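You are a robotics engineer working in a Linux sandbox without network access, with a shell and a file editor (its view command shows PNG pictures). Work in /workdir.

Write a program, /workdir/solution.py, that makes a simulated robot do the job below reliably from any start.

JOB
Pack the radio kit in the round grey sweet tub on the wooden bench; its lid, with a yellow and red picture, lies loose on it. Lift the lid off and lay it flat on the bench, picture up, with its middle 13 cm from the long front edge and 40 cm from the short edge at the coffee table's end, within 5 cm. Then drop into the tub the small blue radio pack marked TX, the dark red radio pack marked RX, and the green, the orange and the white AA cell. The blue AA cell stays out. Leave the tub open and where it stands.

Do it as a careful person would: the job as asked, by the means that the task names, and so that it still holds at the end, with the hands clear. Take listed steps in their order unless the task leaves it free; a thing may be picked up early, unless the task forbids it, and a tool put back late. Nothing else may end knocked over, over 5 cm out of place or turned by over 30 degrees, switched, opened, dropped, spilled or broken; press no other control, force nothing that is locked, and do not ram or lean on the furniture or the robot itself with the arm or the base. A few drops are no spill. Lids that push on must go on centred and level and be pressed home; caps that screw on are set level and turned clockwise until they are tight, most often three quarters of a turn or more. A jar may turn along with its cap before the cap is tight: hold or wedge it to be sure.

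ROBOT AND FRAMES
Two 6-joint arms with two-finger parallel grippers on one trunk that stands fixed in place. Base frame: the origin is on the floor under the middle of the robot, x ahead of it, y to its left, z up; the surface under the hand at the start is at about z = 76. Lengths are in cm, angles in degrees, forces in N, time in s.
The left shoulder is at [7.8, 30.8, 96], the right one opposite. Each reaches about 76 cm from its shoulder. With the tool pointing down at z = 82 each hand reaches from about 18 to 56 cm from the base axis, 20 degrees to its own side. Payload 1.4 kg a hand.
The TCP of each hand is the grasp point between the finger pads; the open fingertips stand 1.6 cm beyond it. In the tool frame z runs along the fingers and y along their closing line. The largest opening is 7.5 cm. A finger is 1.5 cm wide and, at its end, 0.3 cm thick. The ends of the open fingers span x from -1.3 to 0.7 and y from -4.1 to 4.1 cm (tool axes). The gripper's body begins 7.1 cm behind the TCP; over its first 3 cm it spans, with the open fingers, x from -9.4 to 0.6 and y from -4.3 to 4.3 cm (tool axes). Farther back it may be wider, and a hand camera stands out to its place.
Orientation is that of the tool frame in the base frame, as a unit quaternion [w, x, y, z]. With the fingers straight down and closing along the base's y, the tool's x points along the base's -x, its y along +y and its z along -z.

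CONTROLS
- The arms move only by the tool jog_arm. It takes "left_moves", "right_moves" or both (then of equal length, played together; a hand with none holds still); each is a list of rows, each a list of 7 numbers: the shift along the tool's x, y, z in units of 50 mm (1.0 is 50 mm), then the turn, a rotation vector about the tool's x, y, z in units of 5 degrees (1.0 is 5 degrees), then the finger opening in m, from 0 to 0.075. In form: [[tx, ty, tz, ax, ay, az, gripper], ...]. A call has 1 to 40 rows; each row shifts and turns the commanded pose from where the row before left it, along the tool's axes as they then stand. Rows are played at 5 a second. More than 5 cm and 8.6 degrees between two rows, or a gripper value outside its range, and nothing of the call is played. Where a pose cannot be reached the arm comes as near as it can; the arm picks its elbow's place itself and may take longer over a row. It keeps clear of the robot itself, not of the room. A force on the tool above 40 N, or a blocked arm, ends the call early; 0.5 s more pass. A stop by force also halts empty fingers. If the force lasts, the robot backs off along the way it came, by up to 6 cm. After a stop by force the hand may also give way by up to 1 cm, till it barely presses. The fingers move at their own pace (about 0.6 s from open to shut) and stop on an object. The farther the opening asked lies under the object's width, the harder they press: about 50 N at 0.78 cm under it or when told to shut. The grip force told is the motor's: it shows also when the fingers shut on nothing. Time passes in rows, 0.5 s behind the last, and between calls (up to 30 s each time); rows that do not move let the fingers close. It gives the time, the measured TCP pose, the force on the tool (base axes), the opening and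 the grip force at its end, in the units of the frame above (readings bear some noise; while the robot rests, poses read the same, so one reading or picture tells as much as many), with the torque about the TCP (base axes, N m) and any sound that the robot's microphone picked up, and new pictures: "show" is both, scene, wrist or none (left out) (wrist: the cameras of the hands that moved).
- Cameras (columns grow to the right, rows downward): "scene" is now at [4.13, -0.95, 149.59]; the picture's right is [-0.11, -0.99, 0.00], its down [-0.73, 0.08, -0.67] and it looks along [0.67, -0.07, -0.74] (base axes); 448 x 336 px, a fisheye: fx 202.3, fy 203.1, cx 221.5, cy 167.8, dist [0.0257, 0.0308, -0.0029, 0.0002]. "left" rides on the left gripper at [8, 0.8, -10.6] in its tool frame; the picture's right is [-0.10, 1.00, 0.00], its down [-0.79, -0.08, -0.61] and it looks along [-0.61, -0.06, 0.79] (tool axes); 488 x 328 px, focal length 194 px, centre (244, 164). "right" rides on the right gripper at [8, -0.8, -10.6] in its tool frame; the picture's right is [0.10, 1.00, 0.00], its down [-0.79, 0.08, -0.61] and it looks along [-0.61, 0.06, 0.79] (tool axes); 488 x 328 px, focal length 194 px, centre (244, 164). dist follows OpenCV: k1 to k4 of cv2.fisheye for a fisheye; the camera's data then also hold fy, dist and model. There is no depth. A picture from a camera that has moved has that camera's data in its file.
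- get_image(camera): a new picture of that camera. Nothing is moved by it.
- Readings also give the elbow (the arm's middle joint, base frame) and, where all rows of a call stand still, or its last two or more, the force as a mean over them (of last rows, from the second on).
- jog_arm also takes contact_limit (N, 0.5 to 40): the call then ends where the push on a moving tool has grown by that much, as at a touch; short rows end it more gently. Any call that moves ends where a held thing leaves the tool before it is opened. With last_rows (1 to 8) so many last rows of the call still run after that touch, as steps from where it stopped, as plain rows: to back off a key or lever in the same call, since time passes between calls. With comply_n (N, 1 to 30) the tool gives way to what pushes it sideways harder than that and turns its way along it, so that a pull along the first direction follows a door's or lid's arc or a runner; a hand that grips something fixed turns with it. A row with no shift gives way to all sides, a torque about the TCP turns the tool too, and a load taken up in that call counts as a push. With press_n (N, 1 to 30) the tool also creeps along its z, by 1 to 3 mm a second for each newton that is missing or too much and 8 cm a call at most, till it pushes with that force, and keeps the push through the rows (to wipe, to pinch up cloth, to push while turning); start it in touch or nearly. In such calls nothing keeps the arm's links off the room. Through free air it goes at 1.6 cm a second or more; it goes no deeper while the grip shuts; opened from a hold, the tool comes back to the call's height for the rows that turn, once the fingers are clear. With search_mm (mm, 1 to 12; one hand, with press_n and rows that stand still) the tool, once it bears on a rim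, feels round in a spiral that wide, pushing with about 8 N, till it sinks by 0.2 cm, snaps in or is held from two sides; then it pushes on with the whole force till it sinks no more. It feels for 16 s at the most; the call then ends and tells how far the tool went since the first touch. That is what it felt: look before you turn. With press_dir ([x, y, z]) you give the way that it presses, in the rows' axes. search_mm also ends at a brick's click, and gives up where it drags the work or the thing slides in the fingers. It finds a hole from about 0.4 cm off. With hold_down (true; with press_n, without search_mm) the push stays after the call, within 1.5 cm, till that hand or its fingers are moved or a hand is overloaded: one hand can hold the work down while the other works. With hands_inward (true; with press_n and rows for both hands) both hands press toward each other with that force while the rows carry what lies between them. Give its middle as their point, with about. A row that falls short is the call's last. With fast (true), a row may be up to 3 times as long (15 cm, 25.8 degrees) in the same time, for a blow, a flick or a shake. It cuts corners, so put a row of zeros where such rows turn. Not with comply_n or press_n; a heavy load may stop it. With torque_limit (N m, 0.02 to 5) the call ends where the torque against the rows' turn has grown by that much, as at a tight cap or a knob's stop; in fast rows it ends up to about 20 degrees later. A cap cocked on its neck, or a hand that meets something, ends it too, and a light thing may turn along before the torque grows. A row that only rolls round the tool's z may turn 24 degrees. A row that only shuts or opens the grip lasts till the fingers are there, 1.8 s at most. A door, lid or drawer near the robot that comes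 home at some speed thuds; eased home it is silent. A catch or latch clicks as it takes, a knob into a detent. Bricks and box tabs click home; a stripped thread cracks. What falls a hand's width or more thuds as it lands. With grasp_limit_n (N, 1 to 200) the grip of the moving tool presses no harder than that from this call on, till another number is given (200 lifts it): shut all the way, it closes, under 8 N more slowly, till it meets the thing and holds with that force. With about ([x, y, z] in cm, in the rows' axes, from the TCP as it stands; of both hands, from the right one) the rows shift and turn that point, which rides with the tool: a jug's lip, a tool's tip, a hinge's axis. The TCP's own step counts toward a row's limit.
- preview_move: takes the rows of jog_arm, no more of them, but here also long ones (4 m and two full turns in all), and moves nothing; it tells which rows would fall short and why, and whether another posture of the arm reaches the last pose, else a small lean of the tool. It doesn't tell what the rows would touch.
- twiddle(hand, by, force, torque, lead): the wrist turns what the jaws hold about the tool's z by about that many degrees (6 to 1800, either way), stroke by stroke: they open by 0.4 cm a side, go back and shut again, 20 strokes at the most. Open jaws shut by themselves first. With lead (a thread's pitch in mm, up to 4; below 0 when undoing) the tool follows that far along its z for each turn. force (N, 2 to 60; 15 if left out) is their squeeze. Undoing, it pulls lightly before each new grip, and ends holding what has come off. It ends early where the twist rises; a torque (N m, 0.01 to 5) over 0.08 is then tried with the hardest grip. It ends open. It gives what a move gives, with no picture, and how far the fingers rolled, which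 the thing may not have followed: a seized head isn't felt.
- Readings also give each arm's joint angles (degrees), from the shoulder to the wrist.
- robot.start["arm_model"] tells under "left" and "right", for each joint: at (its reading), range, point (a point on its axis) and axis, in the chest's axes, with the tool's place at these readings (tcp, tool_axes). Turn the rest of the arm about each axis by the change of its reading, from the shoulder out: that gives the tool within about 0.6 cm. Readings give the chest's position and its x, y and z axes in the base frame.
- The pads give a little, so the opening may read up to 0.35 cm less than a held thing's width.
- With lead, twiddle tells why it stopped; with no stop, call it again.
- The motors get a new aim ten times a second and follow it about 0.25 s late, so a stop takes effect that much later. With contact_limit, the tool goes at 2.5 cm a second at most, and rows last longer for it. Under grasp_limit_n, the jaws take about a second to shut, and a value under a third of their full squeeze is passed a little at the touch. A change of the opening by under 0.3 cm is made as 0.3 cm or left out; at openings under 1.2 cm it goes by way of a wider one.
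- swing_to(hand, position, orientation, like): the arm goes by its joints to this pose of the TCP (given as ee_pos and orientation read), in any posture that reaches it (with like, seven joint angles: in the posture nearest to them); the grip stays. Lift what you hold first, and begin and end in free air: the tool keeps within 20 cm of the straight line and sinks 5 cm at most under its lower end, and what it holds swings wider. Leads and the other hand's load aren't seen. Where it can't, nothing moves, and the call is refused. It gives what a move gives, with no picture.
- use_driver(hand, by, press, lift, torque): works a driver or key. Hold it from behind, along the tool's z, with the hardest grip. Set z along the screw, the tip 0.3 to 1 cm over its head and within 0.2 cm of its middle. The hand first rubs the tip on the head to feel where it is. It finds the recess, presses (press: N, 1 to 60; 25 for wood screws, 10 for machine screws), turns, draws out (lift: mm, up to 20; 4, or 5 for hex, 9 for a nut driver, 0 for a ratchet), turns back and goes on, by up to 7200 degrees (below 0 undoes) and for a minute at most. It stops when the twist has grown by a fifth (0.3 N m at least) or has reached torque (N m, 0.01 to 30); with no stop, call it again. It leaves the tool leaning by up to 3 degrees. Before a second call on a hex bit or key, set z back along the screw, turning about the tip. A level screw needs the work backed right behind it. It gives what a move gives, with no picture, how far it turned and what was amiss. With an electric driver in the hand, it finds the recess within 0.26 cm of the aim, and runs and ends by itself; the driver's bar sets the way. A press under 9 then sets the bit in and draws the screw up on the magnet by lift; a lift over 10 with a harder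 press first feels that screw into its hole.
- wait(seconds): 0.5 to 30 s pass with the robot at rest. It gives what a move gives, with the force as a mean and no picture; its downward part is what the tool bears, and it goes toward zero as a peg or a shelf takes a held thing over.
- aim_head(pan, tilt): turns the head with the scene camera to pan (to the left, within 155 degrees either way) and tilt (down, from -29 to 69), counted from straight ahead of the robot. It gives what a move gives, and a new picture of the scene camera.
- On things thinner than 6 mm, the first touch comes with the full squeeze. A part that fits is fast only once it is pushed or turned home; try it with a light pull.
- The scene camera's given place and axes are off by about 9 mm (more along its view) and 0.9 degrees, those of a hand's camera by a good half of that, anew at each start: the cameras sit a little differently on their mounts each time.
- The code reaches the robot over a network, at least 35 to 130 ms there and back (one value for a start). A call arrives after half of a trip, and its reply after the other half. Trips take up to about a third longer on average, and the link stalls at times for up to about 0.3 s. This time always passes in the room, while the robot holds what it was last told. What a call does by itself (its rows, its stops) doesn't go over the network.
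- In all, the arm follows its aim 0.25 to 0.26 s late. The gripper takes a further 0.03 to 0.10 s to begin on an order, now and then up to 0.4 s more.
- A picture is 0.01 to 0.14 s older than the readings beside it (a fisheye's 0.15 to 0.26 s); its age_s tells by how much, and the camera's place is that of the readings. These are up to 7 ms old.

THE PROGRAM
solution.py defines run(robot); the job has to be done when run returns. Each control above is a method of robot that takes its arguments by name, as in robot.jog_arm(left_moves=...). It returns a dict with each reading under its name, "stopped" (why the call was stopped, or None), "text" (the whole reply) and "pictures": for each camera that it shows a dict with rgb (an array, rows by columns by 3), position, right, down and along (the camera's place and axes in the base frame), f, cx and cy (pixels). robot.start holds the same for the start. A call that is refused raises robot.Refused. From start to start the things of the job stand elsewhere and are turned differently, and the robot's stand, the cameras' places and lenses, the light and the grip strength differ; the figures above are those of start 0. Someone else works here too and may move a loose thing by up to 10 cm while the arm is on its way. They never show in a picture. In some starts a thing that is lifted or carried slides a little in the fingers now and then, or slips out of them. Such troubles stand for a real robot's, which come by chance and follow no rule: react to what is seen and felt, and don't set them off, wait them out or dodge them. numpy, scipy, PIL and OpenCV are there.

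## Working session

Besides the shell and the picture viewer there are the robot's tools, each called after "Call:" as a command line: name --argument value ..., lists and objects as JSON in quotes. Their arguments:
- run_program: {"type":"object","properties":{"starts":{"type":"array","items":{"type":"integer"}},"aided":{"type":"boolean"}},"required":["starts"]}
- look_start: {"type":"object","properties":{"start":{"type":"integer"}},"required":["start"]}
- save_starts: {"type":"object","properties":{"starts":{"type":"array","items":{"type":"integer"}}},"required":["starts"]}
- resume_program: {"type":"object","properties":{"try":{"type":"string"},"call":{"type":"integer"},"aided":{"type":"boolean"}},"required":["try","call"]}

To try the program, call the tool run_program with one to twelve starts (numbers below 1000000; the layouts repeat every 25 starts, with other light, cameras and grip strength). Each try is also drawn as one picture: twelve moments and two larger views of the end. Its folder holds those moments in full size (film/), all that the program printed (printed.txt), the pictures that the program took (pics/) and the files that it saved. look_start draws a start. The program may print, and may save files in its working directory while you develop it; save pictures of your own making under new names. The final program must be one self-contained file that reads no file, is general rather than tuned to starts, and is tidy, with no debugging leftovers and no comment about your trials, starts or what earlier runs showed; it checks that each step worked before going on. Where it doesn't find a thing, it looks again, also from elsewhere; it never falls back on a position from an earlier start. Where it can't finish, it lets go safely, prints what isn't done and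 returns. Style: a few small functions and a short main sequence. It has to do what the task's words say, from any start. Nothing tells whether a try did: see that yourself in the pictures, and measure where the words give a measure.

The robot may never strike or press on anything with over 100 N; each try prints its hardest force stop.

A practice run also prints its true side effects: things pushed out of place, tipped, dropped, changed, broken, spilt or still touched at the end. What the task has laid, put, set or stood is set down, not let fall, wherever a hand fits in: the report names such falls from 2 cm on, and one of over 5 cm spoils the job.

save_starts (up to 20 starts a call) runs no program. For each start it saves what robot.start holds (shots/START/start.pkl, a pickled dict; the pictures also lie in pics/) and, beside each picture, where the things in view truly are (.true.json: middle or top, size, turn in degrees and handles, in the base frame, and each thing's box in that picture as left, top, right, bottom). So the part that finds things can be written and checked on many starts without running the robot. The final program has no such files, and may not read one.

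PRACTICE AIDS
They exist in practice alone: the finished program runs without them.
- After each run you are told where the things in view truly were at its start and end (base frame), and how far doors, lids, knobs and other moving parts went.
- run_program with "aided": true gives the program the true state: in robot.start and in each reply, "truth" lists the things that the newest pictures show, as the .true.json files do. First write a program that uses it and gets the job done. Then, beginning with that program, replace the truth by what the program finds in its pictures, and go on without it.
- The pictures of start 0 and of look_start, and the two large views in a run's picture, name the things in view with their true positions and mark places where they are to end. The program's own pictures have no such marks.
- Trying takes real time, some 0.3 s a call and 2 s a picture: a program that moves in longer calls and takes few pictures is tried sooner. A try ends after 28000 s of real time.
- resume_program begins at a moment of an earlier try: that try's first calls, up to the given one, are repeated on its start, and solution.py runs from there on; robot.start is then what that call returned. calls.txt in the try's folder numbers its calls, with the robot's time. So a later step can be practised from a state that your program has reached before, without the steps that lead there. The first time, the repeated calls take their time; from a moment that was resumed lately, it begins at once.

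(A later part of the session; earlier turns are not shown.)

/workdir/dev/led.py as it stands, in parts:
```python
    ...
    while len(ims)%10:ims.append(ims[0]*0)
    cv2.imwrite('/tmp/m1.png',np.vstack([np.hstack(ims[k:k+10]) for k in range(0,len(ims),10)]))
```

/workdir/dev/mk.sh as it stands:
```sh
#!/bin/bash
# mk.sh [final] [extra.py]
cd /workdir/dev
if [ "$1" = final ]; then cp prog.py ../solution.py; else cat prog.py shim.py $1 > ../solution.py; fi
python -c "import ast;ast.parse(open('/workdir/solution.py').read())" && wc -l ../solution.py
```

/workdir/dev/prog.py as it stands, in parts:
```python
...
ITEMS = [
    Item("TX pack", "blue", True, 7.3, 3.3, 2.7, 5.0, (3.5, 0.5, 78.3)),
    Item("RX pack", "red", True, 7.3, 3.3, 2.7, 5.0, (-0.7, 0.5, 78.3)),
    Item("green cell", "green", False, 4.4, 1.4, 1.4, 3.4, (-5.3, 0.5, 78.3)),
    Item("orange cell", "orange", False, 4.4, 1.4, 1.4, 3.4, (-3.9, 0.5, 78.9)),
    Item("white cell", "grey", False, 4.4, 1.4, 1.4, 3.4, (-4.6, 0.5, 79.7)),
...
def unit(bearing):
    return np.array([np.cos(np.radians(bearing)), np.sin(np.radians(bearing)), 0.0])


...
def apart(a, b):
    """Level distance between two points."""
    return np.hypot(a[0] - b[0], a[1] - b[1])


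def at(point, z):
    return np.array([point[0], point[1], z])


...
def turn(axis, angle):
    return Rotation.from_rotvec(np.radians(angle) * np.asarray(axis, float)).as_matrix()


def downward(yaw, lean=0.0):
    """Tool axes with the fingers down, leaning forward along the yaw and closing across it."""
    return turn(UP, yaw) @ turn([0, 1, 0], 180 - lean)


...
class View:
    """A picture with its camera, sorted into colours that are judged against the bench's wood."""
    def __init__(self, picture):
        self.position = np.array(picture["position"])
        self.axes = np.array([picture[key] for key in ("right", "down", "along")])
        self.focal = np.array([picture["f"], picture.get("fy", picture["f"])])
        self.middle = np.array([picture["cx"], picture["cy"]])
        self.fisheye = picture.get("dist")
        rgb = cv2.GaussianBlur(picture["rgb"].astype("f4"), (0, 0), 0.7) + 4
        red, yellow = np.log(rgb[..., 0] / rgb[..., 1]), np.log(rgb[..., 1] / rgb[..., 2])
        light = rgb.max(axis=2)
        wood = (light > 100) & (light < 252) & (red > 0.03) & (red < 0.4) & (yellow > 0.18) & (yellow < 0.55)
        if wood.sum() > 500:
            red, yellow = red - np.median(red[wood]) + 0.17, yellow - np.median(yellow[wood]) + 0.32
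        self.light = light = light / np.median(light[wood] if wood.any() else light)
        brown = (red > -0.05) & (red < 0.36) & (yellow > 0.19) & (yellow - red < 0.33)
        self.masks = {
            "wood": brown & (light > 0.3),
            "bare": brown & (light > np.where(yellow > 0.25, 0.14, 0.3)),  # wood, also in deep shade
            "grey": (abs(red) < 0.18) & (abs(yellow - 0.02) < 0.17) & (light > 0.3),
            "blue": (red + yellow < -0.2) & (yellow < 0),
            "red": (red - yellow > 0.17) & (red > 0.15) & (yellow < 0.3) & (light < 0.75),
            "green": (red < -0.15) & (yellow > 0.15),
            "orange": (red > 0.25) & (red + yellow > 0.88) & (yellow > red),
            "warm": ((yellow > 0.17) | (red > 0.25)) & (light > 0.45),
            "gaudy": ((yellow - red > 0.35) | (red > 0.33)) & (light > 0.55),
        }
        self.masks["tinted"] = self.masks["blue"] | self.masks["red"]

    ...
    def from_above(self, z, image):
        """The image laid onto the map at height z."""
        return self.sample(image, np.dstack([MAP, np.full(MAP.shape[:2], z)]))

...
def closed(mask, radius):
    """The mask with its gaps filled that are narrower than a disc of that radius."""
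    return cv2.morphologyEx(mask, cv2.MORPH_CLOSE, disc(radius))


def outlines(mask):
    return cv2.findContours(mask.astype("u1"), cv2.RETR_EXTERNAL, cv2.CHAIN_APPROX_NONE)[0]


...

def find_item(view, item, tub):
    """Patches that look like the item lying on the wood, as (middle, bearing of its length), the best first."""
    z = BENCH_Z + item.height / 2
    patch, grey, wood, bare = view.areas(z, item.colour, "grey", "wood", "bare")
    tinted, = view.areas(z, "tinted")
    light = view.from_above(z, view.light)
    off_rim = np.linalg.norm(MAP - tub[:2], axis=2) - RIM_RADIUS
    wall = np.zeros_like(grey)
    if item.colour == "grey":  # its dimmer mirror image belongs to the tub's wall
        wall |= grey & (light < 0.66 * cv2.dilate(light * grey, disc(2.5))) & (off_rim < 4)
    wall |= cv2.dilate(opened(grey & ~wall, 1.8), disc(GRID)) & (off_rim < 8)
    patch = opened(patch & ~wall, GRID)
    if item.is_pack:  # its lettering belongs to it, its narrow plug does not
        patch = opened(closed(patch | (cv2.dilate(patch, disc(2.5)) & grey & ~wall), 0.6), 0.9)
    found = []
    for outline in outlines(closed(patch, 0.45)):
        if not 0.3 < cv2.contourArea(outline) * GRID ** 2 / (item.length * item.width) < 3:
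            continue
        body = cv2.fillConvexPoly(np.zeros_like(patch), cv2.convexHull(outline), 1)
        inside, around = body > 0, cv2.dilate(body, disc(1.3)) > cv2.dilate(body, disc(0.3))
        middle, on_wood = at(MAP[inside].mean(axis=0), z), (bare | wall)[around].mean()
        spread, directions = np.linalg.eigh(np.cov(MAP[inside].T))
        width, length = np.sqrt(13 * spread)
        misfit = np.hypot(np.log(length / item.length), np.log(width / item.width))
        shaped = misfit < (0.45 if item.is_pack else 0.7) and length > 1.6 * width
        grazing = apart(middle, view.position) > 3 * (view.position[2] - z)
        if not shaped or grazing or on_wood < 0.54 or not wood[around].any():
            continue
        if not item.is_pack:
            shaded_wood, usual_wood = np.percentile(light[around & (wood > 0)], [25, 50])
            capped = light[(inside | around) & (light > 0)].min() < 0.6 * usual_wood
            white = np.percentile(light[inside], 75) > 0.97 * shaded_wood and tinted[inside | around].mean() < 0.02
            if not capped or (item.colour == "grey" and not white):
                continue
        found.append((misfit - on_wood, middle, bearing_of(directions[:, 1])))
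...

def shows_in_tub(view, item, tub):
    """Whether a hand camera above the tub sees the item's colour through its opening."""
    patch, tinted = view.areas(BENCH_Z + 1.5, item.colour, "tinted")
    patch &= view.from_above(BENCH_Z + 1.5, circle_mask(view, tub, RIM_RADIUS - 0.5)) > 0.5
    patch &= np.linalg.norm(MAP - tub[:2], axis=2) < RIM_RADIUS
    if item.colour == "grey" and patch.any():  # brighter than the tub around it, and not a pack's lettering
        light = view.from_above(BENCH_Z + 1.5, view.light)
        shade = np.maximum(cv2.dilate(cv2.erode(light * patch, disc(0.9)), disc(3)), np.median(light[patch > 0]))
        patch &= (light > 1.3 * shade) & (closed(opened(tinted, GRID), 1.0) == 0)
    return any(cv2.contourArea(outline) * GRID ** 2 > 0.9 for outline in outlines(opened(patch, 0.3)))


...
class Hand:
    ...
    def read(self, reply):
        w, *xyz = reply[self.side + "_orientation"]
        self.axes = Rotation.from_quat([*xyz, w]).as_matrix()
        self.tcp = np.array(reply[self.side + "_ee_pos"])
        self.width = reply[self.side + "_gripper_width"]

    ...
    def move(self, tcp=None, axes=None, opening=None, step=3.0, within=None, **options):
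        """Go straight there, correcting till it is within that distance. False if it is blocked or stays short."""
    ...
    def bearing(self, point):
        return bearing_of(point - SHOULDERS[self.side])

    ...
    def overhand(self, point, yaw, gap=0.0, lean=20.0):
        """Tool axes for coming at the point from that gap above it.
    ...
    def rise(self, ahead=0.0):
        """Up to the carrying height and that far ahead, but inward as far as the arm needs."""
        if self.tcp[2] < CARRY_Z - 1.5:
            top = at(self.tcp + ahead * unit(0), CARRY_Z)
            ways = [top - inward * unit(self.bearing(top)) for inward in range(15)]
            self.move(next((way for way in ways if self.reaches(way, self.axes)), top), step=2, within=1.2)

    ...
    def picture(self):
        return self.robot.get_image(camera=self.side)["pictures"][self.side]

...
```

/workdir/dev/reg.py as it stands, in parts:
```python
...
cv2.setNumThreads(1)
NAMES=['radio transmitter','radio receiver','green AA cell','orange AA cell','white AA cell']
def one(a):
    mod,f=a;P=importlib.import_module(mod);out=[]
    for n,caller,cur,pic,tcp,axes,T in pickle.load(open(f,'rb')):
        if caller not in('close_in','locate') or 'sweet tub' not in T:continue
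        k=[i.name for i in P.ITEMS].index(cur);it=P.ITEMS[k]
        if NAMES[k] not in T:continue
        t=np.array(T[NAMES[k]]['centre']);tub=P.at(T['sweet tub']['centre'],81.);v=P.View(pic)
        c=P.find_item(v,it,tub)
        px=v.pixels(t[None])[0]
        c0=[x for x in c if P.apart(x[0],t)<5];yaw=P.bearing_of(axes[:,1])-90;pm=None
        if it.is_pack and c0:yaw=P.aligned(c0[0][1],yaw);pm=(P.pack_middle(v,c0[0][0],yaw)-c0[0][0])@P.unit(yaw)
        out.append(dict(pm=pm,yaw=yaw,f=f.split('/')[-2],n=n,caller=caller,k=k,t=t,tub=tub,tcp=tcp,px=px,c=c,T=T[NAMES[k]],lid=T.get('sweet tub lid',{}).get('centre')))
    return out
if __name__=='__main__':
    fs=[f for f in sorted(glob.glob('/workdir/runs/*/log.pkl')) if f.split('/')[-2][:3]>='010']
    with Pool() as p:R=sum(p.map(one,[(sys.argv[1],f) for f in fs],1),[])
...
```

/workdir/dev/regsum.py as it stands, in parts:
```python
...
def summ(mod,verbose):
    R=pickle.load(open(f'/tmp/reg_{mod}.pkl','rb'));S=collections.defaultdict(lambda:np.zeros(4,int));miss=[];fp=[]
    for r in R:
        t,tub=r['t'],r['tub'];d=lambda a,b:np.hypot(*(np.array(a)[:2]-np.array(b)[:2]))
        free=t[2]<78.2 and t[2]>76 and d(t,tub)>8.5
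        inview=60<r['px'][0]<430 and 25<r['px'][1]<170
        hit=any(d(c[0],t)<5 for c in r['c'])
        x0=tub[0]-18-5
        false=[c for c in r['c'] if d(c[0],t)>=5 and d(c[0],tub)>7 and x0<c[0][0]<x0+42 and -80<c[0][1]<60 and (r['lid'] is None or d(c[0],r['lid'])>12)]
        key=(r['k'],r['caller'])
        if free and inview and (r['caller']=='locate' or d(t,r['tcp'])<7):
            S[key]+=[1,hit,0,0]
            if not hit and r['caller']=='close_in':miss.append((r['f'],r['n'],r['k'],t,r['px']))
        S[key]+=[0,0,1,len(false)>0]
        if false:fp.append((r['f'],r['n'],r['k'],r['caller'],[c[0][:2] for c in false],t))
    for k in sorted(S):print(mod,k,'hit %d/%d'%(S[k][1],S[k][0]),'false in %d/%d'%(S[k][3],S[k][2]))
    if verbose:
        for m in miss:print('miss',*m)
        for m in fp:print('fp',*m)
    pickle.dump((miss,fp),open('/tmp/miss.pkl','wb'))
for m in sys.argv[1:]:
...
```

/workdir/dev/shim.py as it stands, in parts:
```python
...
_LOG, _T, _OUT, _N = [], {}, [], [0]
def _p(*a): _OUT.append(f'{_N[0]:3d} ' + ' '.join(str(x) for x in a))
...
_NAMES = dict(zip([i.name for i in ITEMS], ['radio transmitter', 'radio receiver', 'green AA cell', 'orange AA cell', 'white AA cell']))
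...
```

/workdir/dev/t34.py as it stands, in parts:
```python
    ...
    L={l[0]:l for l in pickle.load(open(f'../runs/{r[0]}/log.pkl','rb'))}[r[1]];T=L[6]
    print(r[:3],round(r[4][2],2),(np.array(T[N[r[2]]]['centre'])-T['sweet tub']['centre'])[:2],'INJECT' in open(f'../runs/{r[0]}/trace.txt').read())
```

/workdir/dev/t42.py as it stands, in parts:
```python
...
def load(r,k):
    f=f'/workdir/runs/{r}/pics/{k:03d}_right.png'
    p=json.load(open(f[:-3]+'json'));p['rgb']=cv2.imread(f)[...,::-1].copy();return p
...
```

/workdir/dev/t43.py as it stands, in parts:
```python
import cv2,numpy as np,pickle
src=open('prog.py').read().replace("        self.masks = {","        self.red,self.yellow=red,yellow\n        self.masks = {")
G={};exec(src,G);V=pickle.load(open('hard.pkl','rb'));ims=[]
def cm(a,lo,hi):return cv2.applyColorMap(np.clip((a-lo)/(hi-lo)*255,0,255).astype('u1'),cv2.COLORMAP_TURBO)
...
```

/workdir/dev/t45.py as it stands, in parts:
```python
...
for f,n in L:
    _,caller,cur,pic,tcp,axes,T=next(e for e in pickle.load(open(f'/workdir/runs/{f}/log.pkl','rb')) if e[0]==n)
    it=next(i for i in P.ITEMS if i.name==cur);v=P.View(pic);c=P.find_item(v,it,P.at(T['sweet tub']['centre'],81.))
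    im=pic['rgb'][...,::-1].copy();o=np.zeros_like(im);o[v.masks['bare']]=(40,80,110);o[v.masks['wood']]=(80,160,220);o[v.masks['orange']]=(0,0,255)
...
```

```bash
cd /workdir/dev && cat > t46.py <<'E'
import cv2,numpy as np,pickle,sys
src=open('prog.py').read()
src=src.replace("    found = []\n    for outline in outlines(closed(patch, 0.45)):","    found = []; PATCH[:] = [patch]\n    for outline in outlines(closed(patch, 0.45)):")
src=src.replace("        if not shaped or grazing or","        if middle[0]<60: print('    cand',middle.round(1),'L%.1f W%.1f misfit %.2f on_wood %.2f'%(length,width,misfit,on_wood),'shaped',shaped,'graz',grazing)\n        if not shaped or grazing or")
G={'PATCH':[]};exec(src,G);ims=[]
for f,ns in (('034_start107',(89,93,99,171,177)),('034_start110',(71,)),('034_start112',(74,78)),('034_start111',(73,))):
  for e in pickle.load(open(f'/workdir/runs/{f}/log.pkl','rb')):
    if e[0] not in ns:continue
    n,caller,cur,pic,tcp,axes,T=e;v=G['View'](pic);print(f,n);G['find_item'](v,G['ITEMS'][0],G['at'](T['sweet tub']['centre'],81.))
    t=T['radio transmitter']['centre'];i,j=int((t[0]-15)/.15),int((t[1]+75)/.15);s=np.s_[max(i-60,0):max(i-60,0)+120,j-60:j+60]
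    a=v.from_above(77.35,pic['rgb'])[s][...,::-1].astype('u1');b=(G['PATCH'][0][s]*255)[...,None].repeat(3,2).astype('u1')
    r=pic['rgb'][:240,:,::-1].copy();cv2.putText(r,f'{f} {n}',(3,14),0,.5,(0,0,255));ims.append(np.hstack([r[:,40:440],np.vstack([a,b])]))
cv2.imwrite('/tmp/m1.png',np.vstack([np.hstack(ims[k:k+3]) for k in range(0,9,3)]))
E
python t46.py
```

```text
034_start107 89
    cand [ 59.1 -14.9  77.4] L6.9 W6.3 misfit 0.65 on_wood 0.31 shaped False graz False
    cand [ 57.6 -44.7  77.4] L4.0 W2.3 misfit 0.70 on_wood 0.97 shaped False graz False
    cand [ 37.9 -34.2  77.4] L5.6 W4.4 misfit 0.38 on_wood 0.63 shaped False graz False
034_start107 93
    cand [ 59.9 -13.5  77.4] L7.0 W6.4 misfit 0.66 on_wood 0.10 shaped False graz False
    cand [ 57.6 -44.8  77.4] L3.9 W2.2 misfit 0.74 on_wood 0.72 shaped False graz False
    cand [ 36.7 -34.4  77.4] L7.1 W5.0 misfit 0.41 on_wood 0.93 shaped False graz False
034_start107 99
    cand [ 57.2 -43.9  77.4] L4.1 W2.4 misfit 0.67 on_wood 0.98 shaped False graz False
    cand [ 37.3 -34.1  77.4] L7.6 W5.1 misfit 0.43 on_wood 0.95 shaped False graz False
034_start107 171
    cand [ 57.3 -43.9  77.4] L4.0 W2.4 misfit 0.68 on_wood 0.98 shaped False graz False
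    cand [ 37.2 -34.   77.4] L7.5 W5.2 misfit 0.45 on_wood 0.95 shaped False graz False
034_start107 177
    cand [ 59.7 -13.6  77.4] L6.9 W6.3 misfit 0.64 on_wood 0.15 shaped False graz False
    cand [ 36.7 -34.4  77.4] L7.5 W5.0 misfit 0.41 on_wood 0.95 shaped False graz False
034_start110 71
034_start112 74
034_start112 78
034_start111 73
```

View /tmp/m1.png

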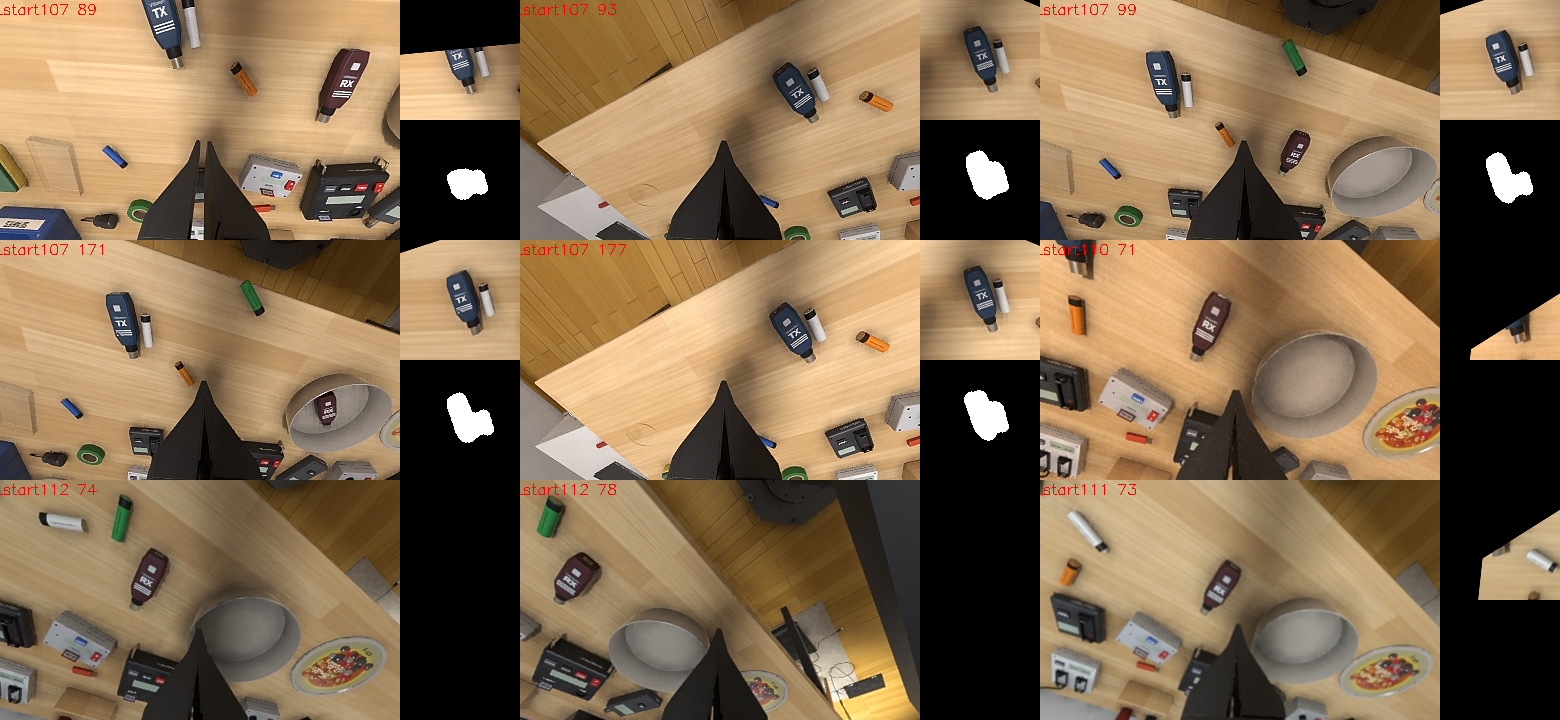

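```bash
cd /workdir/dev && cp prog.py proga.py && sed 's/patch = opened(closed(patch | (cv2.dilate(patch, disc(2.5)) \& grey \& ~wall), 0.6), 0.9)/patch = opened(closed(patch, 1.4), 0.9)/' prog.py > progb.py && sed 's/patch = opened(closed(patch | (cv2.dilate(patch, disc(2.5)) \& grey \& ~wall), 0.6), 0.9)/patch = opened(closed(patch | (cv2.dilate(patch, disc(0.6)) \& grey \& ~wall), 1.0), 0.9)/' prog.py > progc.py && diff proga.py progb.py; diff proga.py progc.py
sed -i 's/        if NAMES\[k\] not in T:continue/        if NAMES[k] not in T or (len(sys.argv)>2 and k>1):continue/' reg.py
for m in proga progb progc; do python reg.py $m p; done; python regsum.py proga progb progc
cat > regerr.py <<'E'
import pickle,numpy as np,sys
for m in sys.argv[1:]:
    R=pickle.load(open(f'/tmp/reg_{m}.pkl','rb'))
    for k in (0,1):
        A=[]
        for r in R:
            if r['k']!=k or r['pm'] is None or r['caller']!='close_in' or r['t'][2]>78.2:continue
            c=[x for x in r['c'] if np.hypot(*(x[0]-r['t'])[:2])<5][0];T=r['T'];y=np.radians(r['yaw']);u=np.array([np.cos(y),np.sin(y),0]);s=np.array([-u[1],u[0],0])
            if T['foot_top_z'][1]-T['foot_top_z'][0]>2.8:continue
            A.append([(c[1]-T['yaw'])%180-90,(c[0]-r['t'])@s,(c[0]-r['t'])@u,(c[0]-r['t'])@u+r['pm']])
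        A=np.array(A);print(m,k,len(A),'median',np.median(A,0).round(2),'p90',np.percentile(abs(A-np.median(A,0)),90,0).round(2),'p99',np.percentile(abs(A-np.median(A,0)),99,0).round(2))
E
python regerr.py proga progb progc
```

```text
301c301
<         patch = opened(closed(patch | (cv2.dilate(patch, disc(2.5)) & grey & ~wall), 0.6), 0.9)
---
>         patch = opened(closed(patch, 1.4), 0.9)
301c301
<         patch = opened(closed(patch | (cv2.dilate(patch, disc(2.5)) & grey & ~wall), 0.6), 0.9)
---
>         patch = opened(closed(patch | (cv2.dilate(patch, disc(0.6)) & grey & ~wall), 1.0), 0.9)
1049
1049
1049
proga (0, 'close_in') hit 318/318 false in 0/326
proga (0, 'locate') hit 105/113 false in 2/177
proga (1, 'close_in') hit 362/362 false in 2/379
proga (1, 'locate') hit 93/104 false in 0/167
progb (0, 'close_in') hit 290/318 false in 0/326
progb (0, 'locate') hit 94/113 false in 0/177
progb (1, 'close_in') hit 360/362 false in 0/379
progb (1, 'locate') hit 77/104 false in 0/167
progc (0, 'close_in') hit 303/318 false in 0/326
progc (0, 'locate') hit 110/113 false in 0/177
progc (1, 'close_in') hit 362/362 false in 0/379
progc (1, 'locate') hit 90/104 false in 0/167
proga 0 302 median [ 0.43  0.43 -0.59 -0.15] p90 [4.65 1.34 1.22 0.89] p99 [8.59 1.84 1.71 1.3 ]
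proga 1 318 median [-0.2   0.13 -0.73 -0.07] p90 [4.01 1.04 1.4  0.96] p99 [5.42 1.69 2.96 2.06]
progb 0 272 median [-0.32  0.52 -1.11 -0.08] p90 [3.79 1.35 1.47 0.91] p99 [6.69 1.94 2.37 1.24]
progb 1 315 median [-0.37  0.12 -1.   -0.04] p90 [3.72 1.05 1.59 0.97] p99 [5.95 1.68 3.12 2.22]
progc 0 286 median [ 0.33  0.49 -0.69 -0.13] p90 [4.52 1.49 1.29 0.88] p99 [8.51 1.92 2.04 1.27]
progc 1 317 median [-0.2   0.11 -0.81 -0.05] p90 [4.05 1.02 1.45 0.99] p99 [5.25 1.72 3.15 2.11]
```

```bash
cd /workdir/dev && python regsum.py progb >/dev/null; cat > t47.py <<'E'
import cv2,numpy as np,pickle
src=open('progb.py').read().replace("        self.masks = {","        self.red,self.yellow=red,yellow\n        self.masks = {")
G={};exec(src,G);miss=pickle.load(open('/tmp/miss.pkl','rb'))[0];ims=[];seen=set()
def cm(a,lo,hi):return cv2.applyColorMap(np.clip((a-lo)/(hi-lo)*255,0,255).astype('u1'),cv2.COLORMAP_TURBO)
print([(m[0],m[1],m[2]) for m in miss])
for f,n,k,t,px in miss:
    if k or f in seen or len(ims)>=8:continue
    seen.add(f);p=next(e for e in pickle.load(open(f'/workdir/runs/{f}/log.pkl','rb')) if e[0]==n)[3]
    v=G['View'](p);s=np.s_[50:190,195:305];o=np.zeros((328,488,3),'u1');o[v.masks['bare']]=(80,160,220);o[v.masks['grey']]=(160,160,160);o[v.masks['blue']]=(255,0,0)
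    im=np.vstack([np.clip(p['rgb'][s][...,::-1]*2.0,0,255).astype('u1'),o[s],cm((v.red+v.yellow)[s],-.4,.3),cm(v.yellow[s],-.3,.4),cm(v.light[s],0,.7)])
    ims.append(cv2.resize(im,None,fx=1.7,fy=1.7,interpolation=cv2.INTER_NEAREST))
H=ims[0].shape[0]//5;bar=np.zeros((H*5,90,3),'u1')
for k,(lo,hi) in enumerate(((-.4,.3),(-.3,.4),(0,.7)),2):
    bar[k*H:(k+1)*H,:30]=cm(np.linspace(hi,lo,H)[:,None].repeat(30,1),lo,hi)
    for t in np.arange(lo,hi-.01,.1):cv2.putText(bar,'%.1f'%t,(34,int(k*H+H*(hi-t)/(hi-lo))),0,.4,(255,255,255))
cv2.imwrite('/tmp/m1.png',np.hstack(ims+[bar]))
E
python t47.py
```

```text
[('013_start41', 37, 0), ('014_start52', 39, 0), ('014_start57', 36, 0), ('014_start57', 38, 0), ('014_start57', 40, 0), ('014_start58', 40, 0), ('017_start33', 53, 0), ('019_start61', 44, 0), ('019_start62', 36, 0), ('019_start62', 38, 0), ('019_start62', 40, 0), ('019_start62', 42, 0), ('019_start62', 73, 1), ('019_start66', 41, 0), ('021_start77', 40, 0), ('021_start77', 42, 0), ('021_start77', 80, 0), ('021_start77', 84, 0), ('021_start78', 63, 0), ('025_start87', 44, 0), ('025_start88', 38, 0), ('031_start111', 38, 0), ('031_start111', 40, 0), ('031_start111', 73, 1), ('034_start111', 41, 0), ('034_start111', 56, 0), ('034_start111', 58, 0), ('034_start111', 61, 0), ('034_start111', 93, 0), ('034_start111', 95, 0)]
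```

View /tmp/m1.png

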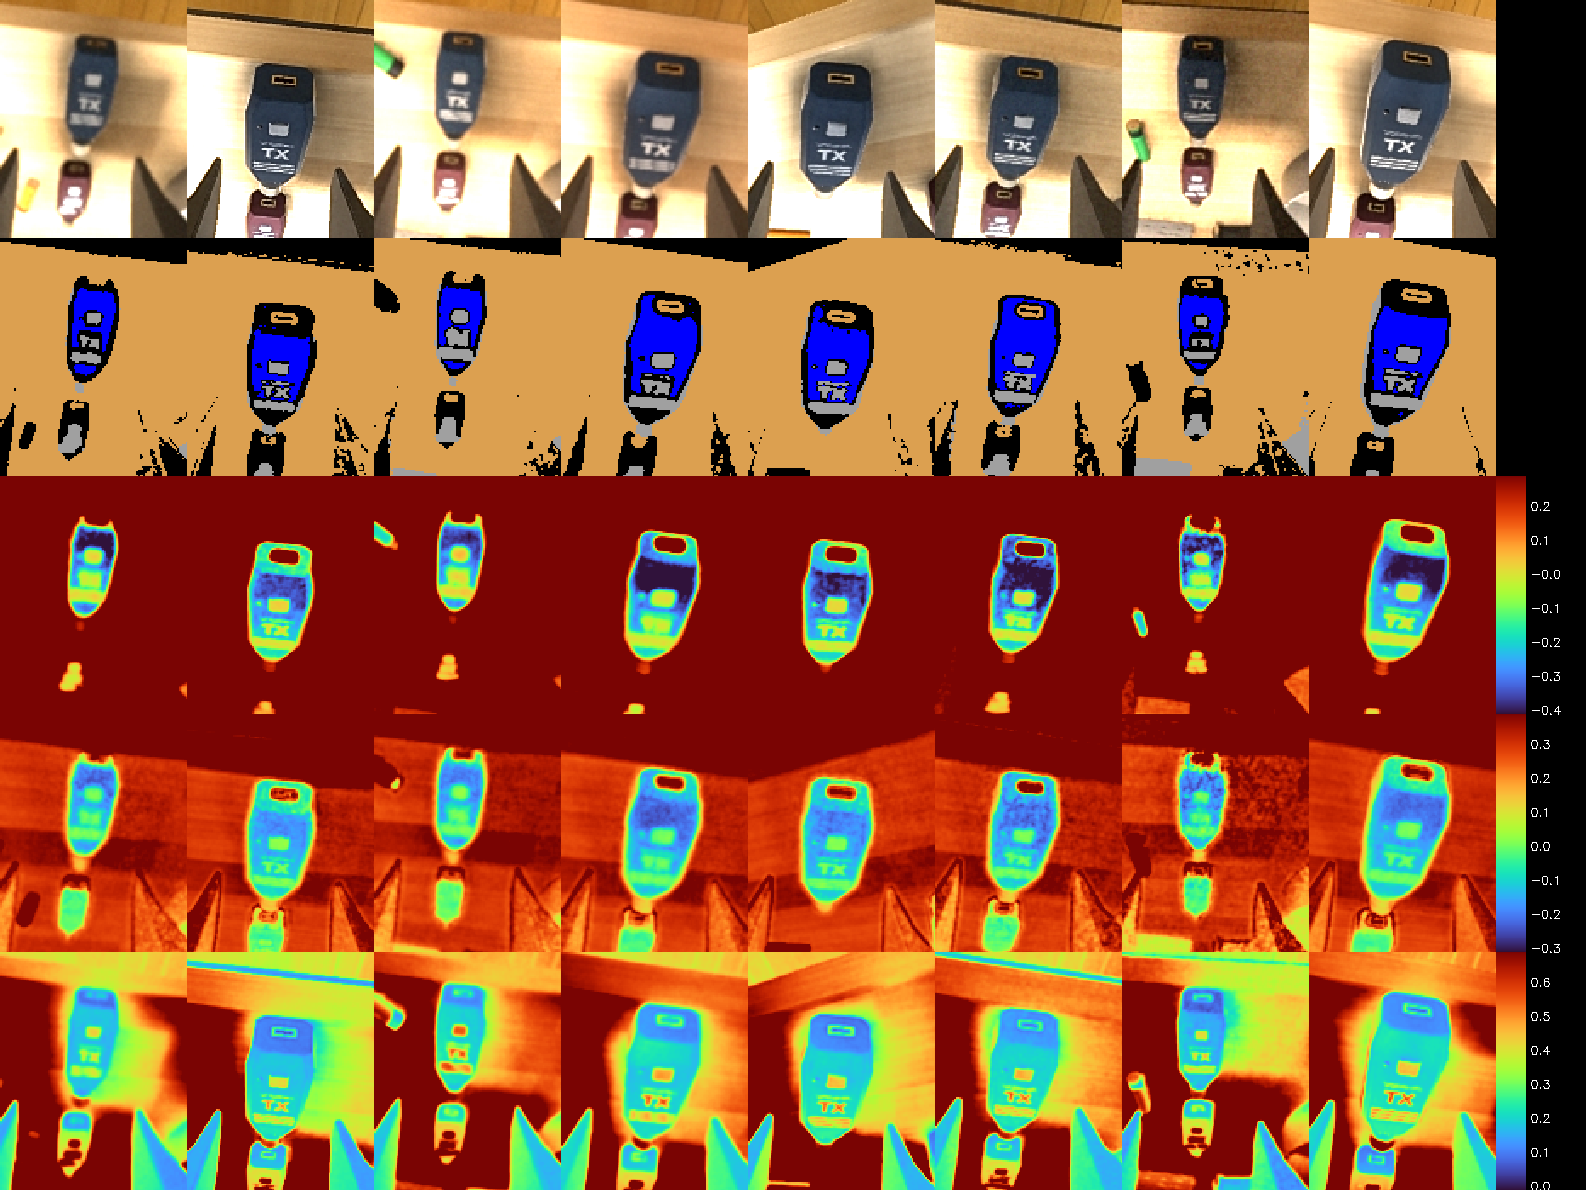

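```bash
cd /workdir/dev && python - <<'E'
for a,b in (('progc','progd'),('progb','proge')):
    s=open(a+'.py').read()
    s=s.replace('"blue": (red + yellow < -0.2) & (yellow < 0),','"blue": (red + yellow < np.where(light < 0.35, -0.08, -0.2)) & (yellow < 0),')
    open(b+'.py','w').write(s)
E
python reg.py progd; python reg.py proge p; python regsum.py progd proge; python regerr.py progd proge;python regsum.py progd -v | grep '^miss'
```

```text
2185
1049
progd (0, 'close_in') hit 318/318 false in 0/326
progd (0, 'locate') hit 109/113 false in 1/177
progd (1, 'close_in') hit 362/362 false in 0/379
progd (1, 'locate') hit 90/104 false in 0/167
progd (2, 'close_in') hit 269/269 false in 1/271
progd (2, 'locate') hit 86/86 false in 0/93
progd (3, 'close_in') hit 266/266 false in 5/278
progd (3, 'locate') hit 71/72 false in 5/93
progd (4, 'close_in') hit 281/281 false in 20/288
progd (4, 'locate') hit 97/98 false in 20/113
proge (0, 'close_in') hit 318/318 false in 1/326
proge (0, 'locate') hit 97/113 false in 0/177
proge (1, 'close_in') hit 360/362 false in 0/379
proge (1, 'locate') hit 77/104 false in 0/167
progd 0 302 median [ 0.3   0.44 -0.74 -0.16] p90 [4.28 1.37 1.22 0.9 ] p99 [6.95 1.85 1.98 1.32]
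progd 1 317 median [-0.2   0.11 -0.81 -0.05] p90 [4.05 1.02 1.45 0.99] p99 [5.25 1.72 3.15 2.11]
proge 0 302 median [-0.39  0.41 -0.96 -0.13] p90 [3.59 1.29 1.38 0.89] p99 [5.2  1.82 2.03 1.34]
proge 1 315 median [-0.37  0.12 -1.   -0.04] p90 [3.72 1.05 1.59 0.97] p99 [5.95 1.68 3.12 2.22]
```

```bash
cd /workdir/dev && cp progd.py prog.py && cat > regtub.py <<'E'
import sys,glob,pickle,numpy as np,cv2,collections
from multiprocessing import Pool
import prog_v7 as A, prog as B
cv2.setNumThreads(1)
NAMES=['radio transmitter','radio receiver','green AA cell','orange AA cell','white AA cell']
def one(f):
    out=[];L=pickle.load(open(f,'rb'));tr=open(f[:-7]+'trace.txt').read().split('\n')
    rims={int(l[:3]):np.array([float(x) for x in l.split('[')[1].split(']')[0].split()]) for l in tr if l[4:13]=='fit_rim ['}
    checks={int(l[:3]) for l in tr if 'shows_in_tub' in l}
    for n,caller,cur,pic,tcp,axes,T in L:
        if caller!='look' or n not in checks or n not in rims or 'sweet tub' not in T:continue
        va,vb=A.View(pic),B.View(pic);k0=[i.name for i in A.ITEMS].index(cur)
        for k in range(5):
            if NAMES[k] not in T:continue
            inside=A.apart(T[NAMES[k]]['centre'],T['sweet tub']['centre'])<8
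            out.append((f.split('/')[-2],n,k,k==k0,inside,A.shows_in_tub(va,A.ITEMS[k],rims[n]),B.shows_in_tub(vb,B.ITEMS[k],rims[n])))
    return out
if __name__=='__main__':
    fs=[f for f in sorted(glob.glob('/workdir/runs/*/log.pkl')) if f.split('/')[-2][:3]>='012']
    with Pool() as p:R=sum(p.map(one,fs,1),[])
    C=collections.Counter((r[2],bool(r[4]),r[5],r[6]) for r in R)
    for k in sorted(C):print('item,inside,old,new',k,C[k])
    for r in R:
        if r[5]!=r[6] or r[4]!=r[6]:print(r)
E
python regtub.py
```

```text
item,inside,old,new (0, False, False, False) 8
item,inside,old,new (0, True, True, True) 184
item,inside,old,new (1, False, False, False) 45
item,inside,old,new (1, True, True, True) 147
item,inside,old,new (2, False, False, False) 86
item,inside,old,new (2, True, False, False) 4
item,inside,old,new (2, True, True, True) 102
item,inside,old,new (3, False, False, False) 124
item,inside,old,new (3, True, False, False) 1
item,inside,old,new (3, True, True, True) 67
item,inside,old,new (4, False, False, False) 160
item,inside,old,new (4, False, True, True) 1
item,inside,old,new (4, True, True, True) 31
('019_start61', 171, 2, False, np.True_, False, False)
('019_start62', 164, 2, False, np.True_, False, False)
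('021_start76', 257, 3, False, np.True_, False, False)
('025_start83', 128, 4, False, np.False_, True, True)
('025_start86', 147, 2, False, np.True_, False, False)
('031_start111', 162, 2, False, np.True_, False, False)
```

```bash
cd /workdir/dev && cat > inj_side.py <<'E'

# ======== development: lay each pack on its side twice
_ARM = {}
_grasp2 = grasp
def grasp(hand, item, tub, middle, yaw, deeper):
    ok = _grasp2(hand, item, tub, middle, yaw, deeper=0.0 if item.is_pack else deeper)
    if item.is_pack and ok:
        hand.picture(); b = _T.get(_NAMES[item.name] + ' power button'); _p('   !! held w', hand.width, 'button', b and b['now'])
        n = _ARM[item.name] = _ARM.get(item.name, 0) + 1
        if n <= 2:
            g = np.random.default_rng(int(abs(sum(hand.tcp)) * 1000))
            spot = np.array([tub.middle[0] - g.uniform(2, 6), tub.middle[1] - g.uniform(19, 22) - (item.name[0] == 'T') * 26, 0])
            yaw = hand.bearing(spot) + g.uniform(-20, 20)
            roll = g.choice([-1, 1]) * 78 if hand.width > 3.0 else 0
            if item.name[0] == 'R' and n == 1 and roll: roll = 78
            if item.name[0] == 'R' and n == 2: spot, yaw, roll = at(tub.middle + [6.0, -11.3, 0], 0), 18, 0
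            axes = turn(unit(yaw), roll) @ downward(yaw, 20)
            if roll: hand.move(at(spot, 88), downward(yaw, 20)); hand.move(at(spot, 84), axes, step=1.5); hand.move(at(spot, 79.3), axes, step=0.6)
            else: hand.move(at(spot, 88), hand.overhand(at(spot, 85), yaw)); hand.move(at(spot, 78.8), hand.overhand(at(spot, 78.8), yaw), step=0.8, within=.5)
            hand.move(opening=4.6 if roll else 4); _p('   !! INJECT laid down, roll', roll)
            hand.move(hand.tcp - 5 * hand.axes[:, 2], step=0.7); hand.rise(); hand.move(at(hand.tcp, 90), downward(yaw, 20))
            return False
    return ok
ITEMS[2:] = []
E
./mk.sh inj_side.py
```

```text
814 ../solution.py
```

Call:
run_program --starts '[111,112,107,110]' --aided true

```text
start 111: the program ran to its end; ended at 269 s after 185 calls; force stops 0; side effects: none; picture: runs/035_start111/film.png
truly, at the start (base frame, cm): sweet tub lid middle [45.7, 4.0, 81.3], turned -90.0 degrees; green AA cell middle [36.5, -32.7, 76.7], turned 149.0 degrees; sweet tub middle [48.0, 5.0, 78.5], turned -90.0 degrees; white AA cell middle [51.6, -29.9, 76.7], turned -32.0 degrees; radio receiver middle [48.5, -12.0, 77.3], turned -90.0 degrees; radio transmitter middle [36.5, -12.0, 77.3], turned -90.0 degrees; radio transmitter power button middle [33.4, -12.0, 78.7], slid to -0.0 (shut 0.0, open 0.2); backup drive power switch middle [64.6, -14.2, 80.0], turned to -12.0 degrees (shut -12.0, open 12.0); card backup drive middle [64.5, -17.5, 77.8], turned -101.0 degrees; cable test button middle [63.6, 42.0, 80.5], slid to -0.0 (shut 0.0, open 0.2); red memory card middle [66.3, -17.9, 79.5], turned -101.0 degrees; erase button middle [64.4, -7.3, 80.5], slid to -0.0 (shut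 0.0, open 0.2); stop button middle [64.0, -4.7, 80.5], slid to -0.0 (shut 0.0, open 0.2); record button middle [63.6, -2.1, 80.5], slid to -0.0 (shut 0.0, open 0.2); cell test button middle [67.0, -31.4, 78.5], slid to -0.0 (shut 0.0, open 0.2); tone generator power switch middle [63.4, 26.7, 80.4], turned to -12.0 degrees (shut -12.0, open 12.0)
truly, at the end (base frame, cm): sweet tub lid middle [45.0, 28.4, 76.2], turned -90.0 degrees; test bench top [68.5, -5.0, 76.0], turned -90.0 degrees; green AA cell middle [36.5, -32.7, 76.7], turned 149.0 degrees; sweet tub middle [48.0, 5.0, 78.5], turned -90.0 degrees; orange AA cell middle [59.6, -31.9, 76.7], turned 77.0 degrees; white AA cell middle [51.6, -29.9, 76.7], turned -32.0 degrees; radio receiver middle [48.7, 4.7, 77.7], turned -46.0 degrees; radio transmitter middle [45.8, 7.7, 77.7], turned -48.0 degrees; blue AA cell middle [63.0, -45.8, 76.7], turned -55.0 degrees; clear adapter pack middle [66.5, -57.5, 76.8], turned -99.0 degrees
truly, parts that move: radio transmitter power button slides from 0 (shut) to 2 (open) mm: -0 at the start, -0 to -0 on the way, -0 at the end; backup drive power switch turns from -12 (shut) to 12 (open) degrees: -12 at the start, -12 to -12 on the way, -12 at the end; cable test button slides from 0 (shut) to 2 (open) mm: -0 at the start, -0 to -0 on the way, -0 at the end; erase button slides from 0 (shut) to 2 (open) mm: -0 at the start, -0 to -0 on the way, -0 at the end; stop button slides from 0 (shut) to 2 (open) mm: -0 at the start, -0 to -0 on the way, -0 at the end; record button slides from 0 (shut) to 2 (open) mm: -0 at the start, -0 to -0 on the way, -0 at the end; cell test button slides from 0 (shut) to 2 (open) mm: -0 at the start, -0 to -0 on the way, -0 at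 the end; tone generator power switch turns from -12 (shut) to 12 (open) degrees: -12 at the start, -12 to -12 on the way, -12 at the end
The kit is packed and the lid lies at its place.

start 112: the program ran to its end; ended at 262 s after 184 calls; force stops 0; side effects: none; picture: runs/035_start112/film.png
truly, at the start (base frame, cm): sweet tub lid middle [45.7, -1.0, 81.3], turned -90.0 degrees; green AA cell middle [42.8, -22.5, 76.7], turned 94.0 degrees; sweet tub middle [48.0, 0.0, 78.5], turned -90.0 degrees; orange AA cell middle [47.6, -37.8, 76.7], turned -18.0 degrees; white AA cell middle [47.0, -28.4, 76.7], turned -155.0 degrees; radio receiver middle [48.5, -17.0, 77.3], turned -90.0 degrees; radio transmitter middle [36.5, -17.0, 77.3], turned -90.0 degrees; backup drive power switch middle [64.6, -19.2, 80.0], turned to -12.0 degrees (shut -12.0, open 12.0); erase button middle [64.4, -12.3, 80.5], slid to -0.0 (shut 0.0, open 0.2); cable test button middle [63.6, 37.0, 80.5], slid to -0.0 (shut 0.0, open 0.2); card backup drive middle [64.5, -22.5, 77.8], turned -101.0 degrees; stop button middle [64.0, -9.7, 80.5], slid to -0.0 (shut 0.0, open 0.2); red memory card middle [66.3, -22.9, 79.5], turned -101.0 degrees; record button middle [63.6, -7.1, 80.5], slid to -0.0 (shut 0.0, open 0.2); cable tester power switch middle [64.9, 48.1, 80.6], turned to -12.0 degrees (shut -12.0, open 12.0); recorder power switch middle [63.3, -4.4, 80.6], turned to -12.0 degrees (shut -12.0, open 12.0)
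truly, at the end (base frame, cm): sweet tub lid middle [45.0, 24.0, 76.2], turned -90.0 degrees; green AA cell middle [42.8, -22.5, 76.7], turned 94.0 degrees; sweet tub middle [48.1, 0.4, 78.5], turned -90.0 degrees; orange AA cell middle [48.5, -35.5, 76.7], turned -38.0 degrees; white AA cell middle [47.2, -32.2, 76.7], turned -157.0 degrees; radio receiver middle [48.2, -0.5, 77.8], turned 129.0 degrees; radio transmitter middle [45.4, 3.2, 77.7], turned -49.0 degrees; blue AA cell middle [63.0, -50.8, 76.7], turned -55.0 degrees; clear adapter pack middle [66.5, -62.5, 76.8], turned -99.0 degrees; cell test button middle [67.0, -36.4, 78.5], slid to -0.0 (shut 0.0, open 0.2)
truly, parts that move: backup drive power switch turns from -12 (shut) to 12 (open) degrees: -12 at the start, -12 to -12 on the way, -12 at the end; erase button slides from 0 (shut) to 2 (open) mm: -0 at the start, -0 to -0 on the way, -0 at the end; cable test button slides from 0 (shut) to 2 (open) mm: -0 at the start, -0 to -0 on the way, -0 at the end; stop button slides from 0 (shut) to 2 (open) mm: -0 at the start, -0 to -0 on the way, -0 at the end; record button slides from 0 (shut) to 2 (open) mm: -0 at the start, -0 to -0 on the way, -0 at the end; cable tester power switch turns from -12 (shut) to 12 (open) degrees: -12 at the start, -12 to -12 on the way, -12 at the end; recorder power switch turns from -12 (shut) to 12 (open) degrees: -12 at the start, -12 to -12 on the way, -12 at the end; copy button slides from 0 (shut) to 2 (open) mm: -0 at the start, -0 to -0 on the way, -0 at the end
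The kit is packed and the lid lies at its place.

start 107: the program ran to its end; ended at 274 s after 188 calls; force stops 0; side effects: none; picture: runs/035_start107/film.png
truly, at the start (base frame, cm): sweet tub lid middle [40.7, 4.0, 81.3], turned -90.0 degrees; green AA cell middle [28.6, -18.1, 76.7], turned -37.0 degrees; sweet tub middle [43.0, 5.0, 78.5], turned -90.0 degrees; orange AA cell middle [43.2, -24.9, 76.7], turned 134.0 degrees; white AA cell middle [37.5, -33.3, 76.7], turned 106.0 degrees; radio receiver middle [43.5, -12.0, 77.3], turned -90.0 degrees; radio transmitter middle [31.5, -12.0, 77.3], turned -90.0 degrees; radio transmitter power button middle [28.4, -12.0, 78.7], slid to -0.0 (shut 0.0, open 0.2); copy button middle [57.4, -17.1, 79.9], slid to -0.0 (shut 0.0, open 0.2); cable test button middle [58.6, 42.0, 80.5], slid to -0.0 (shut 0.0, open 0.2); backup drive power switch middle [59.6, -14.2, 80.0], turned to -12.0 degrees (shut -12.0, open 12.0); erase button middle [59.4, -7.3, 80.5], slid to -0.0 (shut 0.0, open 0.2); card backup drive middle [59.5, -17.5, 77.8], turned -101.0 degrees; stop button middle [59.0, -4.7, 80.5], slid to -0.0 (shut 0.0, open 0.2); tone generator power switch middle [58.4, 26.7, 80.4], turned to -12.0 degrees (shut -12.0, open 12.0); red memory card middle [61.3, -17.9, 79.5], turned -101.0 degrees
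truly, at the end (base frame, cm): sweet tub lid middle [40.5, 29.3, 76.2], turned -88.0 degrees; test bench top [63.5, -5.0, 76.0], turned -90.0 degrees; green AA cell middle [28.6, -18.1, 76.7], turned -37.0 degrees; sweet tub middle [43.2, 6.2, 78.5], turned -87.0 degrees; orange AA cell middle [43.6, -26.4, 76.7], turned 133.0 degrees; white AA cell middle [38.4, -32.7, 76.7], turned 99.0 degrees; radio receiver middle [43.1, 5.4, 78.0], turned 154.0 degrees; radio transmitter middle [39.9, 8.2, 78.0], turned -5.0 degrees; blue AA cell middle [58.0, -45.8, 76.7], turned -55.0 degrees; clear adapter pack middle [61.5, -57.5, 76.8], turned -99.0 degrees; cell test button middle [62.0, -31.4, 78.5], slid to -0.0 (shut 0.0, open 0.2); sponge middle [61.5, -69.0, 77.6]; cell tester middle [63.5, -29.5, 77.6], turned -80.0 degrees
truly, parts that move: radio transmitter power button slides from 0 (shut) to 2 (open) mm: -0 at the start, -0 to -0 on the way, -0 at the end; copy button slides from 0 (shut) to 2 (open) mm: -0 at the start, -0 to -0 on the way, -0 at the end; cable test button slides from 0 (shut) to 2 (open) mm: -0 at the start, -0 to -0 on the way, -0 at the end; backup drive power switch turns from -12 (shut) to 12 (open) degrees: -12 at the start, -12 to -12 on the way, -12 at the end; erase button slides from 0 (shut) to 2 (open) mm: -0 at the start, -0 to -0 on the way, -0 at the end; stop button slides from 0 (shut) to 2 (open) mm: -0 at the start, -0 to -0 on the way, -0 at the end; tone generator power switch turns from -12 (shut) to 12 (open) degrees: -12 at the start, -12 to -12 on the way, -12 at the end; record button slides from 0 (shut) to 2 (open) mm: -0 at the start, -0 to -0 on the way, -0 at the end
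The kit is packed and the lid lies at its place.

start 110: the program ran to its end; ended at 297 s after 200 calls; force stops 0; side effects: none; picture: runs/035_start110/film.png
truly, at the start (base frame, cm): sweet tub lid middle [40.7, -1.0, 81.3], turned -90.0 degrees; green AA cell middle [29.6, -25.3, 76.7], turned 98.0 degrees; sweet tub middle [43.0, 0.0, 78.5], turned -90.0 degrees; orange AA cell middle [50.7, -33.1, 76.7], turned 98.0 degrees; white AA cell middle [31.7, -33.3, 76.7], turned -114.0 degrees; radio receiver middle [43.5, -17.0, 77.3], turned -90.0 degrees; radio transmitter middle [31.5, -17.0, 77.3], turned -90.0 degrees; radio transmitter power button middle [28.4, -17.0, 78.7], slid to -0.0 (shut 0.0, open 0.2); copy button middle [57.4, -22.1, 79.9], slid to -0.0 (shut 0.0, open 0.2); backup drive power switch middle [59.6, -19.2, 80.0], turned to -12.0 degrees (shut -12.0, open 12.0); cable test button middle [58.6, 37.0, 80.5], slid to -0.0 (shut 0.0, open 0.2); card backup drive middle [59.5, -22.5, 77.8], turned -101.0 degrees; erase button middle [59.4, -12.3, 80.5], slid to -0.0 (shut 0.0, open 0.2); red memory card middle [61.3, -22.9, 79.5], turned -101.0 degrees; stop button middle [59.0, -9.7, 80.5], slid to -0.0 (shut 0.0, open 0.2); cable tester power switch middle [59.9, 48.1, 80.6], turned to -12.0 degrees (shut -12.0, open 12.0)
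truly, at the end (base frame, cm): sweet tub lid middle [40.5, 25.4, 76.2], turned -86.0 degrees; green AA cell middle [29.6, -25.3, 76.7], turned 98.0 degrees; sweet tub middle [42.9, 1.2, 78.5], turned -88.0 degrees; orange AA cell middle [50.7, -33.1, 76.7], turned 98.0 degrees; white AA cell middle [31.7, -33.3, 76.7], turned -114.0 degrees; radio receiver middle [42.4, 0.0, 77.7], turned -52.0 degrees; radio transmitter middle [39.1, 2.8, 78.0], turned -5.0 degrees; blue AA cell middle [58.0, -50.8, 76.7], turned -55.0 degrees; cell test button middle [62.0, -36.4, 78.5], slid to -0.0 (shut 0.0, open 0.2); clear adapter pack middle [61.5, -62.5, 76.8], turned -99.0 degrees; cell tester middle [63.5, -34.5, 77.6], turned -80.0 degrees; copy button middle [57.4, -22.1, 79.9], slid to -0.0 (shut 0.0, open 0.2); card backup drive middle [59.5, -22.5, 77.8], turned -101.0 degrees; red memory card middle [61.3, -22.9, 79.5], turned -101.0 degrees; sponge middle [61.5, -74.0, 77.6]
truly, parts that move: radio transmitter power button slides from 0 (shut) to 2 (open) mm: -0 at the start, -0 to -0 on the way, -0 at the end; copy button slides from 0 (shut) to 2 (open) mm: -0 at the start, -0 to -0 on the way, -0 at the end; backup drive power switch turns from -12 (shut) to 12 (open) degrees: -12 at the start, -12 to -12 on the way, -12 at the end; cable test button slides from 0 (shut) to 2 (open) mm: -0 at the start, -0 to -0 on the way, -0 at the end; erase button slides from 0 (shut) to 2 (open) mm: -0 at the start, -0 to -0 on the way, -0 at the end; stop button slides from 0 (shut) to 2 (open) mm: -0 at the start, -0 to -0 on the way, -0 at the end; cable tester power switch turns from -12 (shut) to 12 (open) degrees: -12 at the start, -12 to -12 on the way, -12 at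 the end; record button slides from 0 (shut) to 2 (open) mm: -0 at the start, -0 to -0 on the way, -0 at the end
The kit is packed and the lid lies at its place.
```

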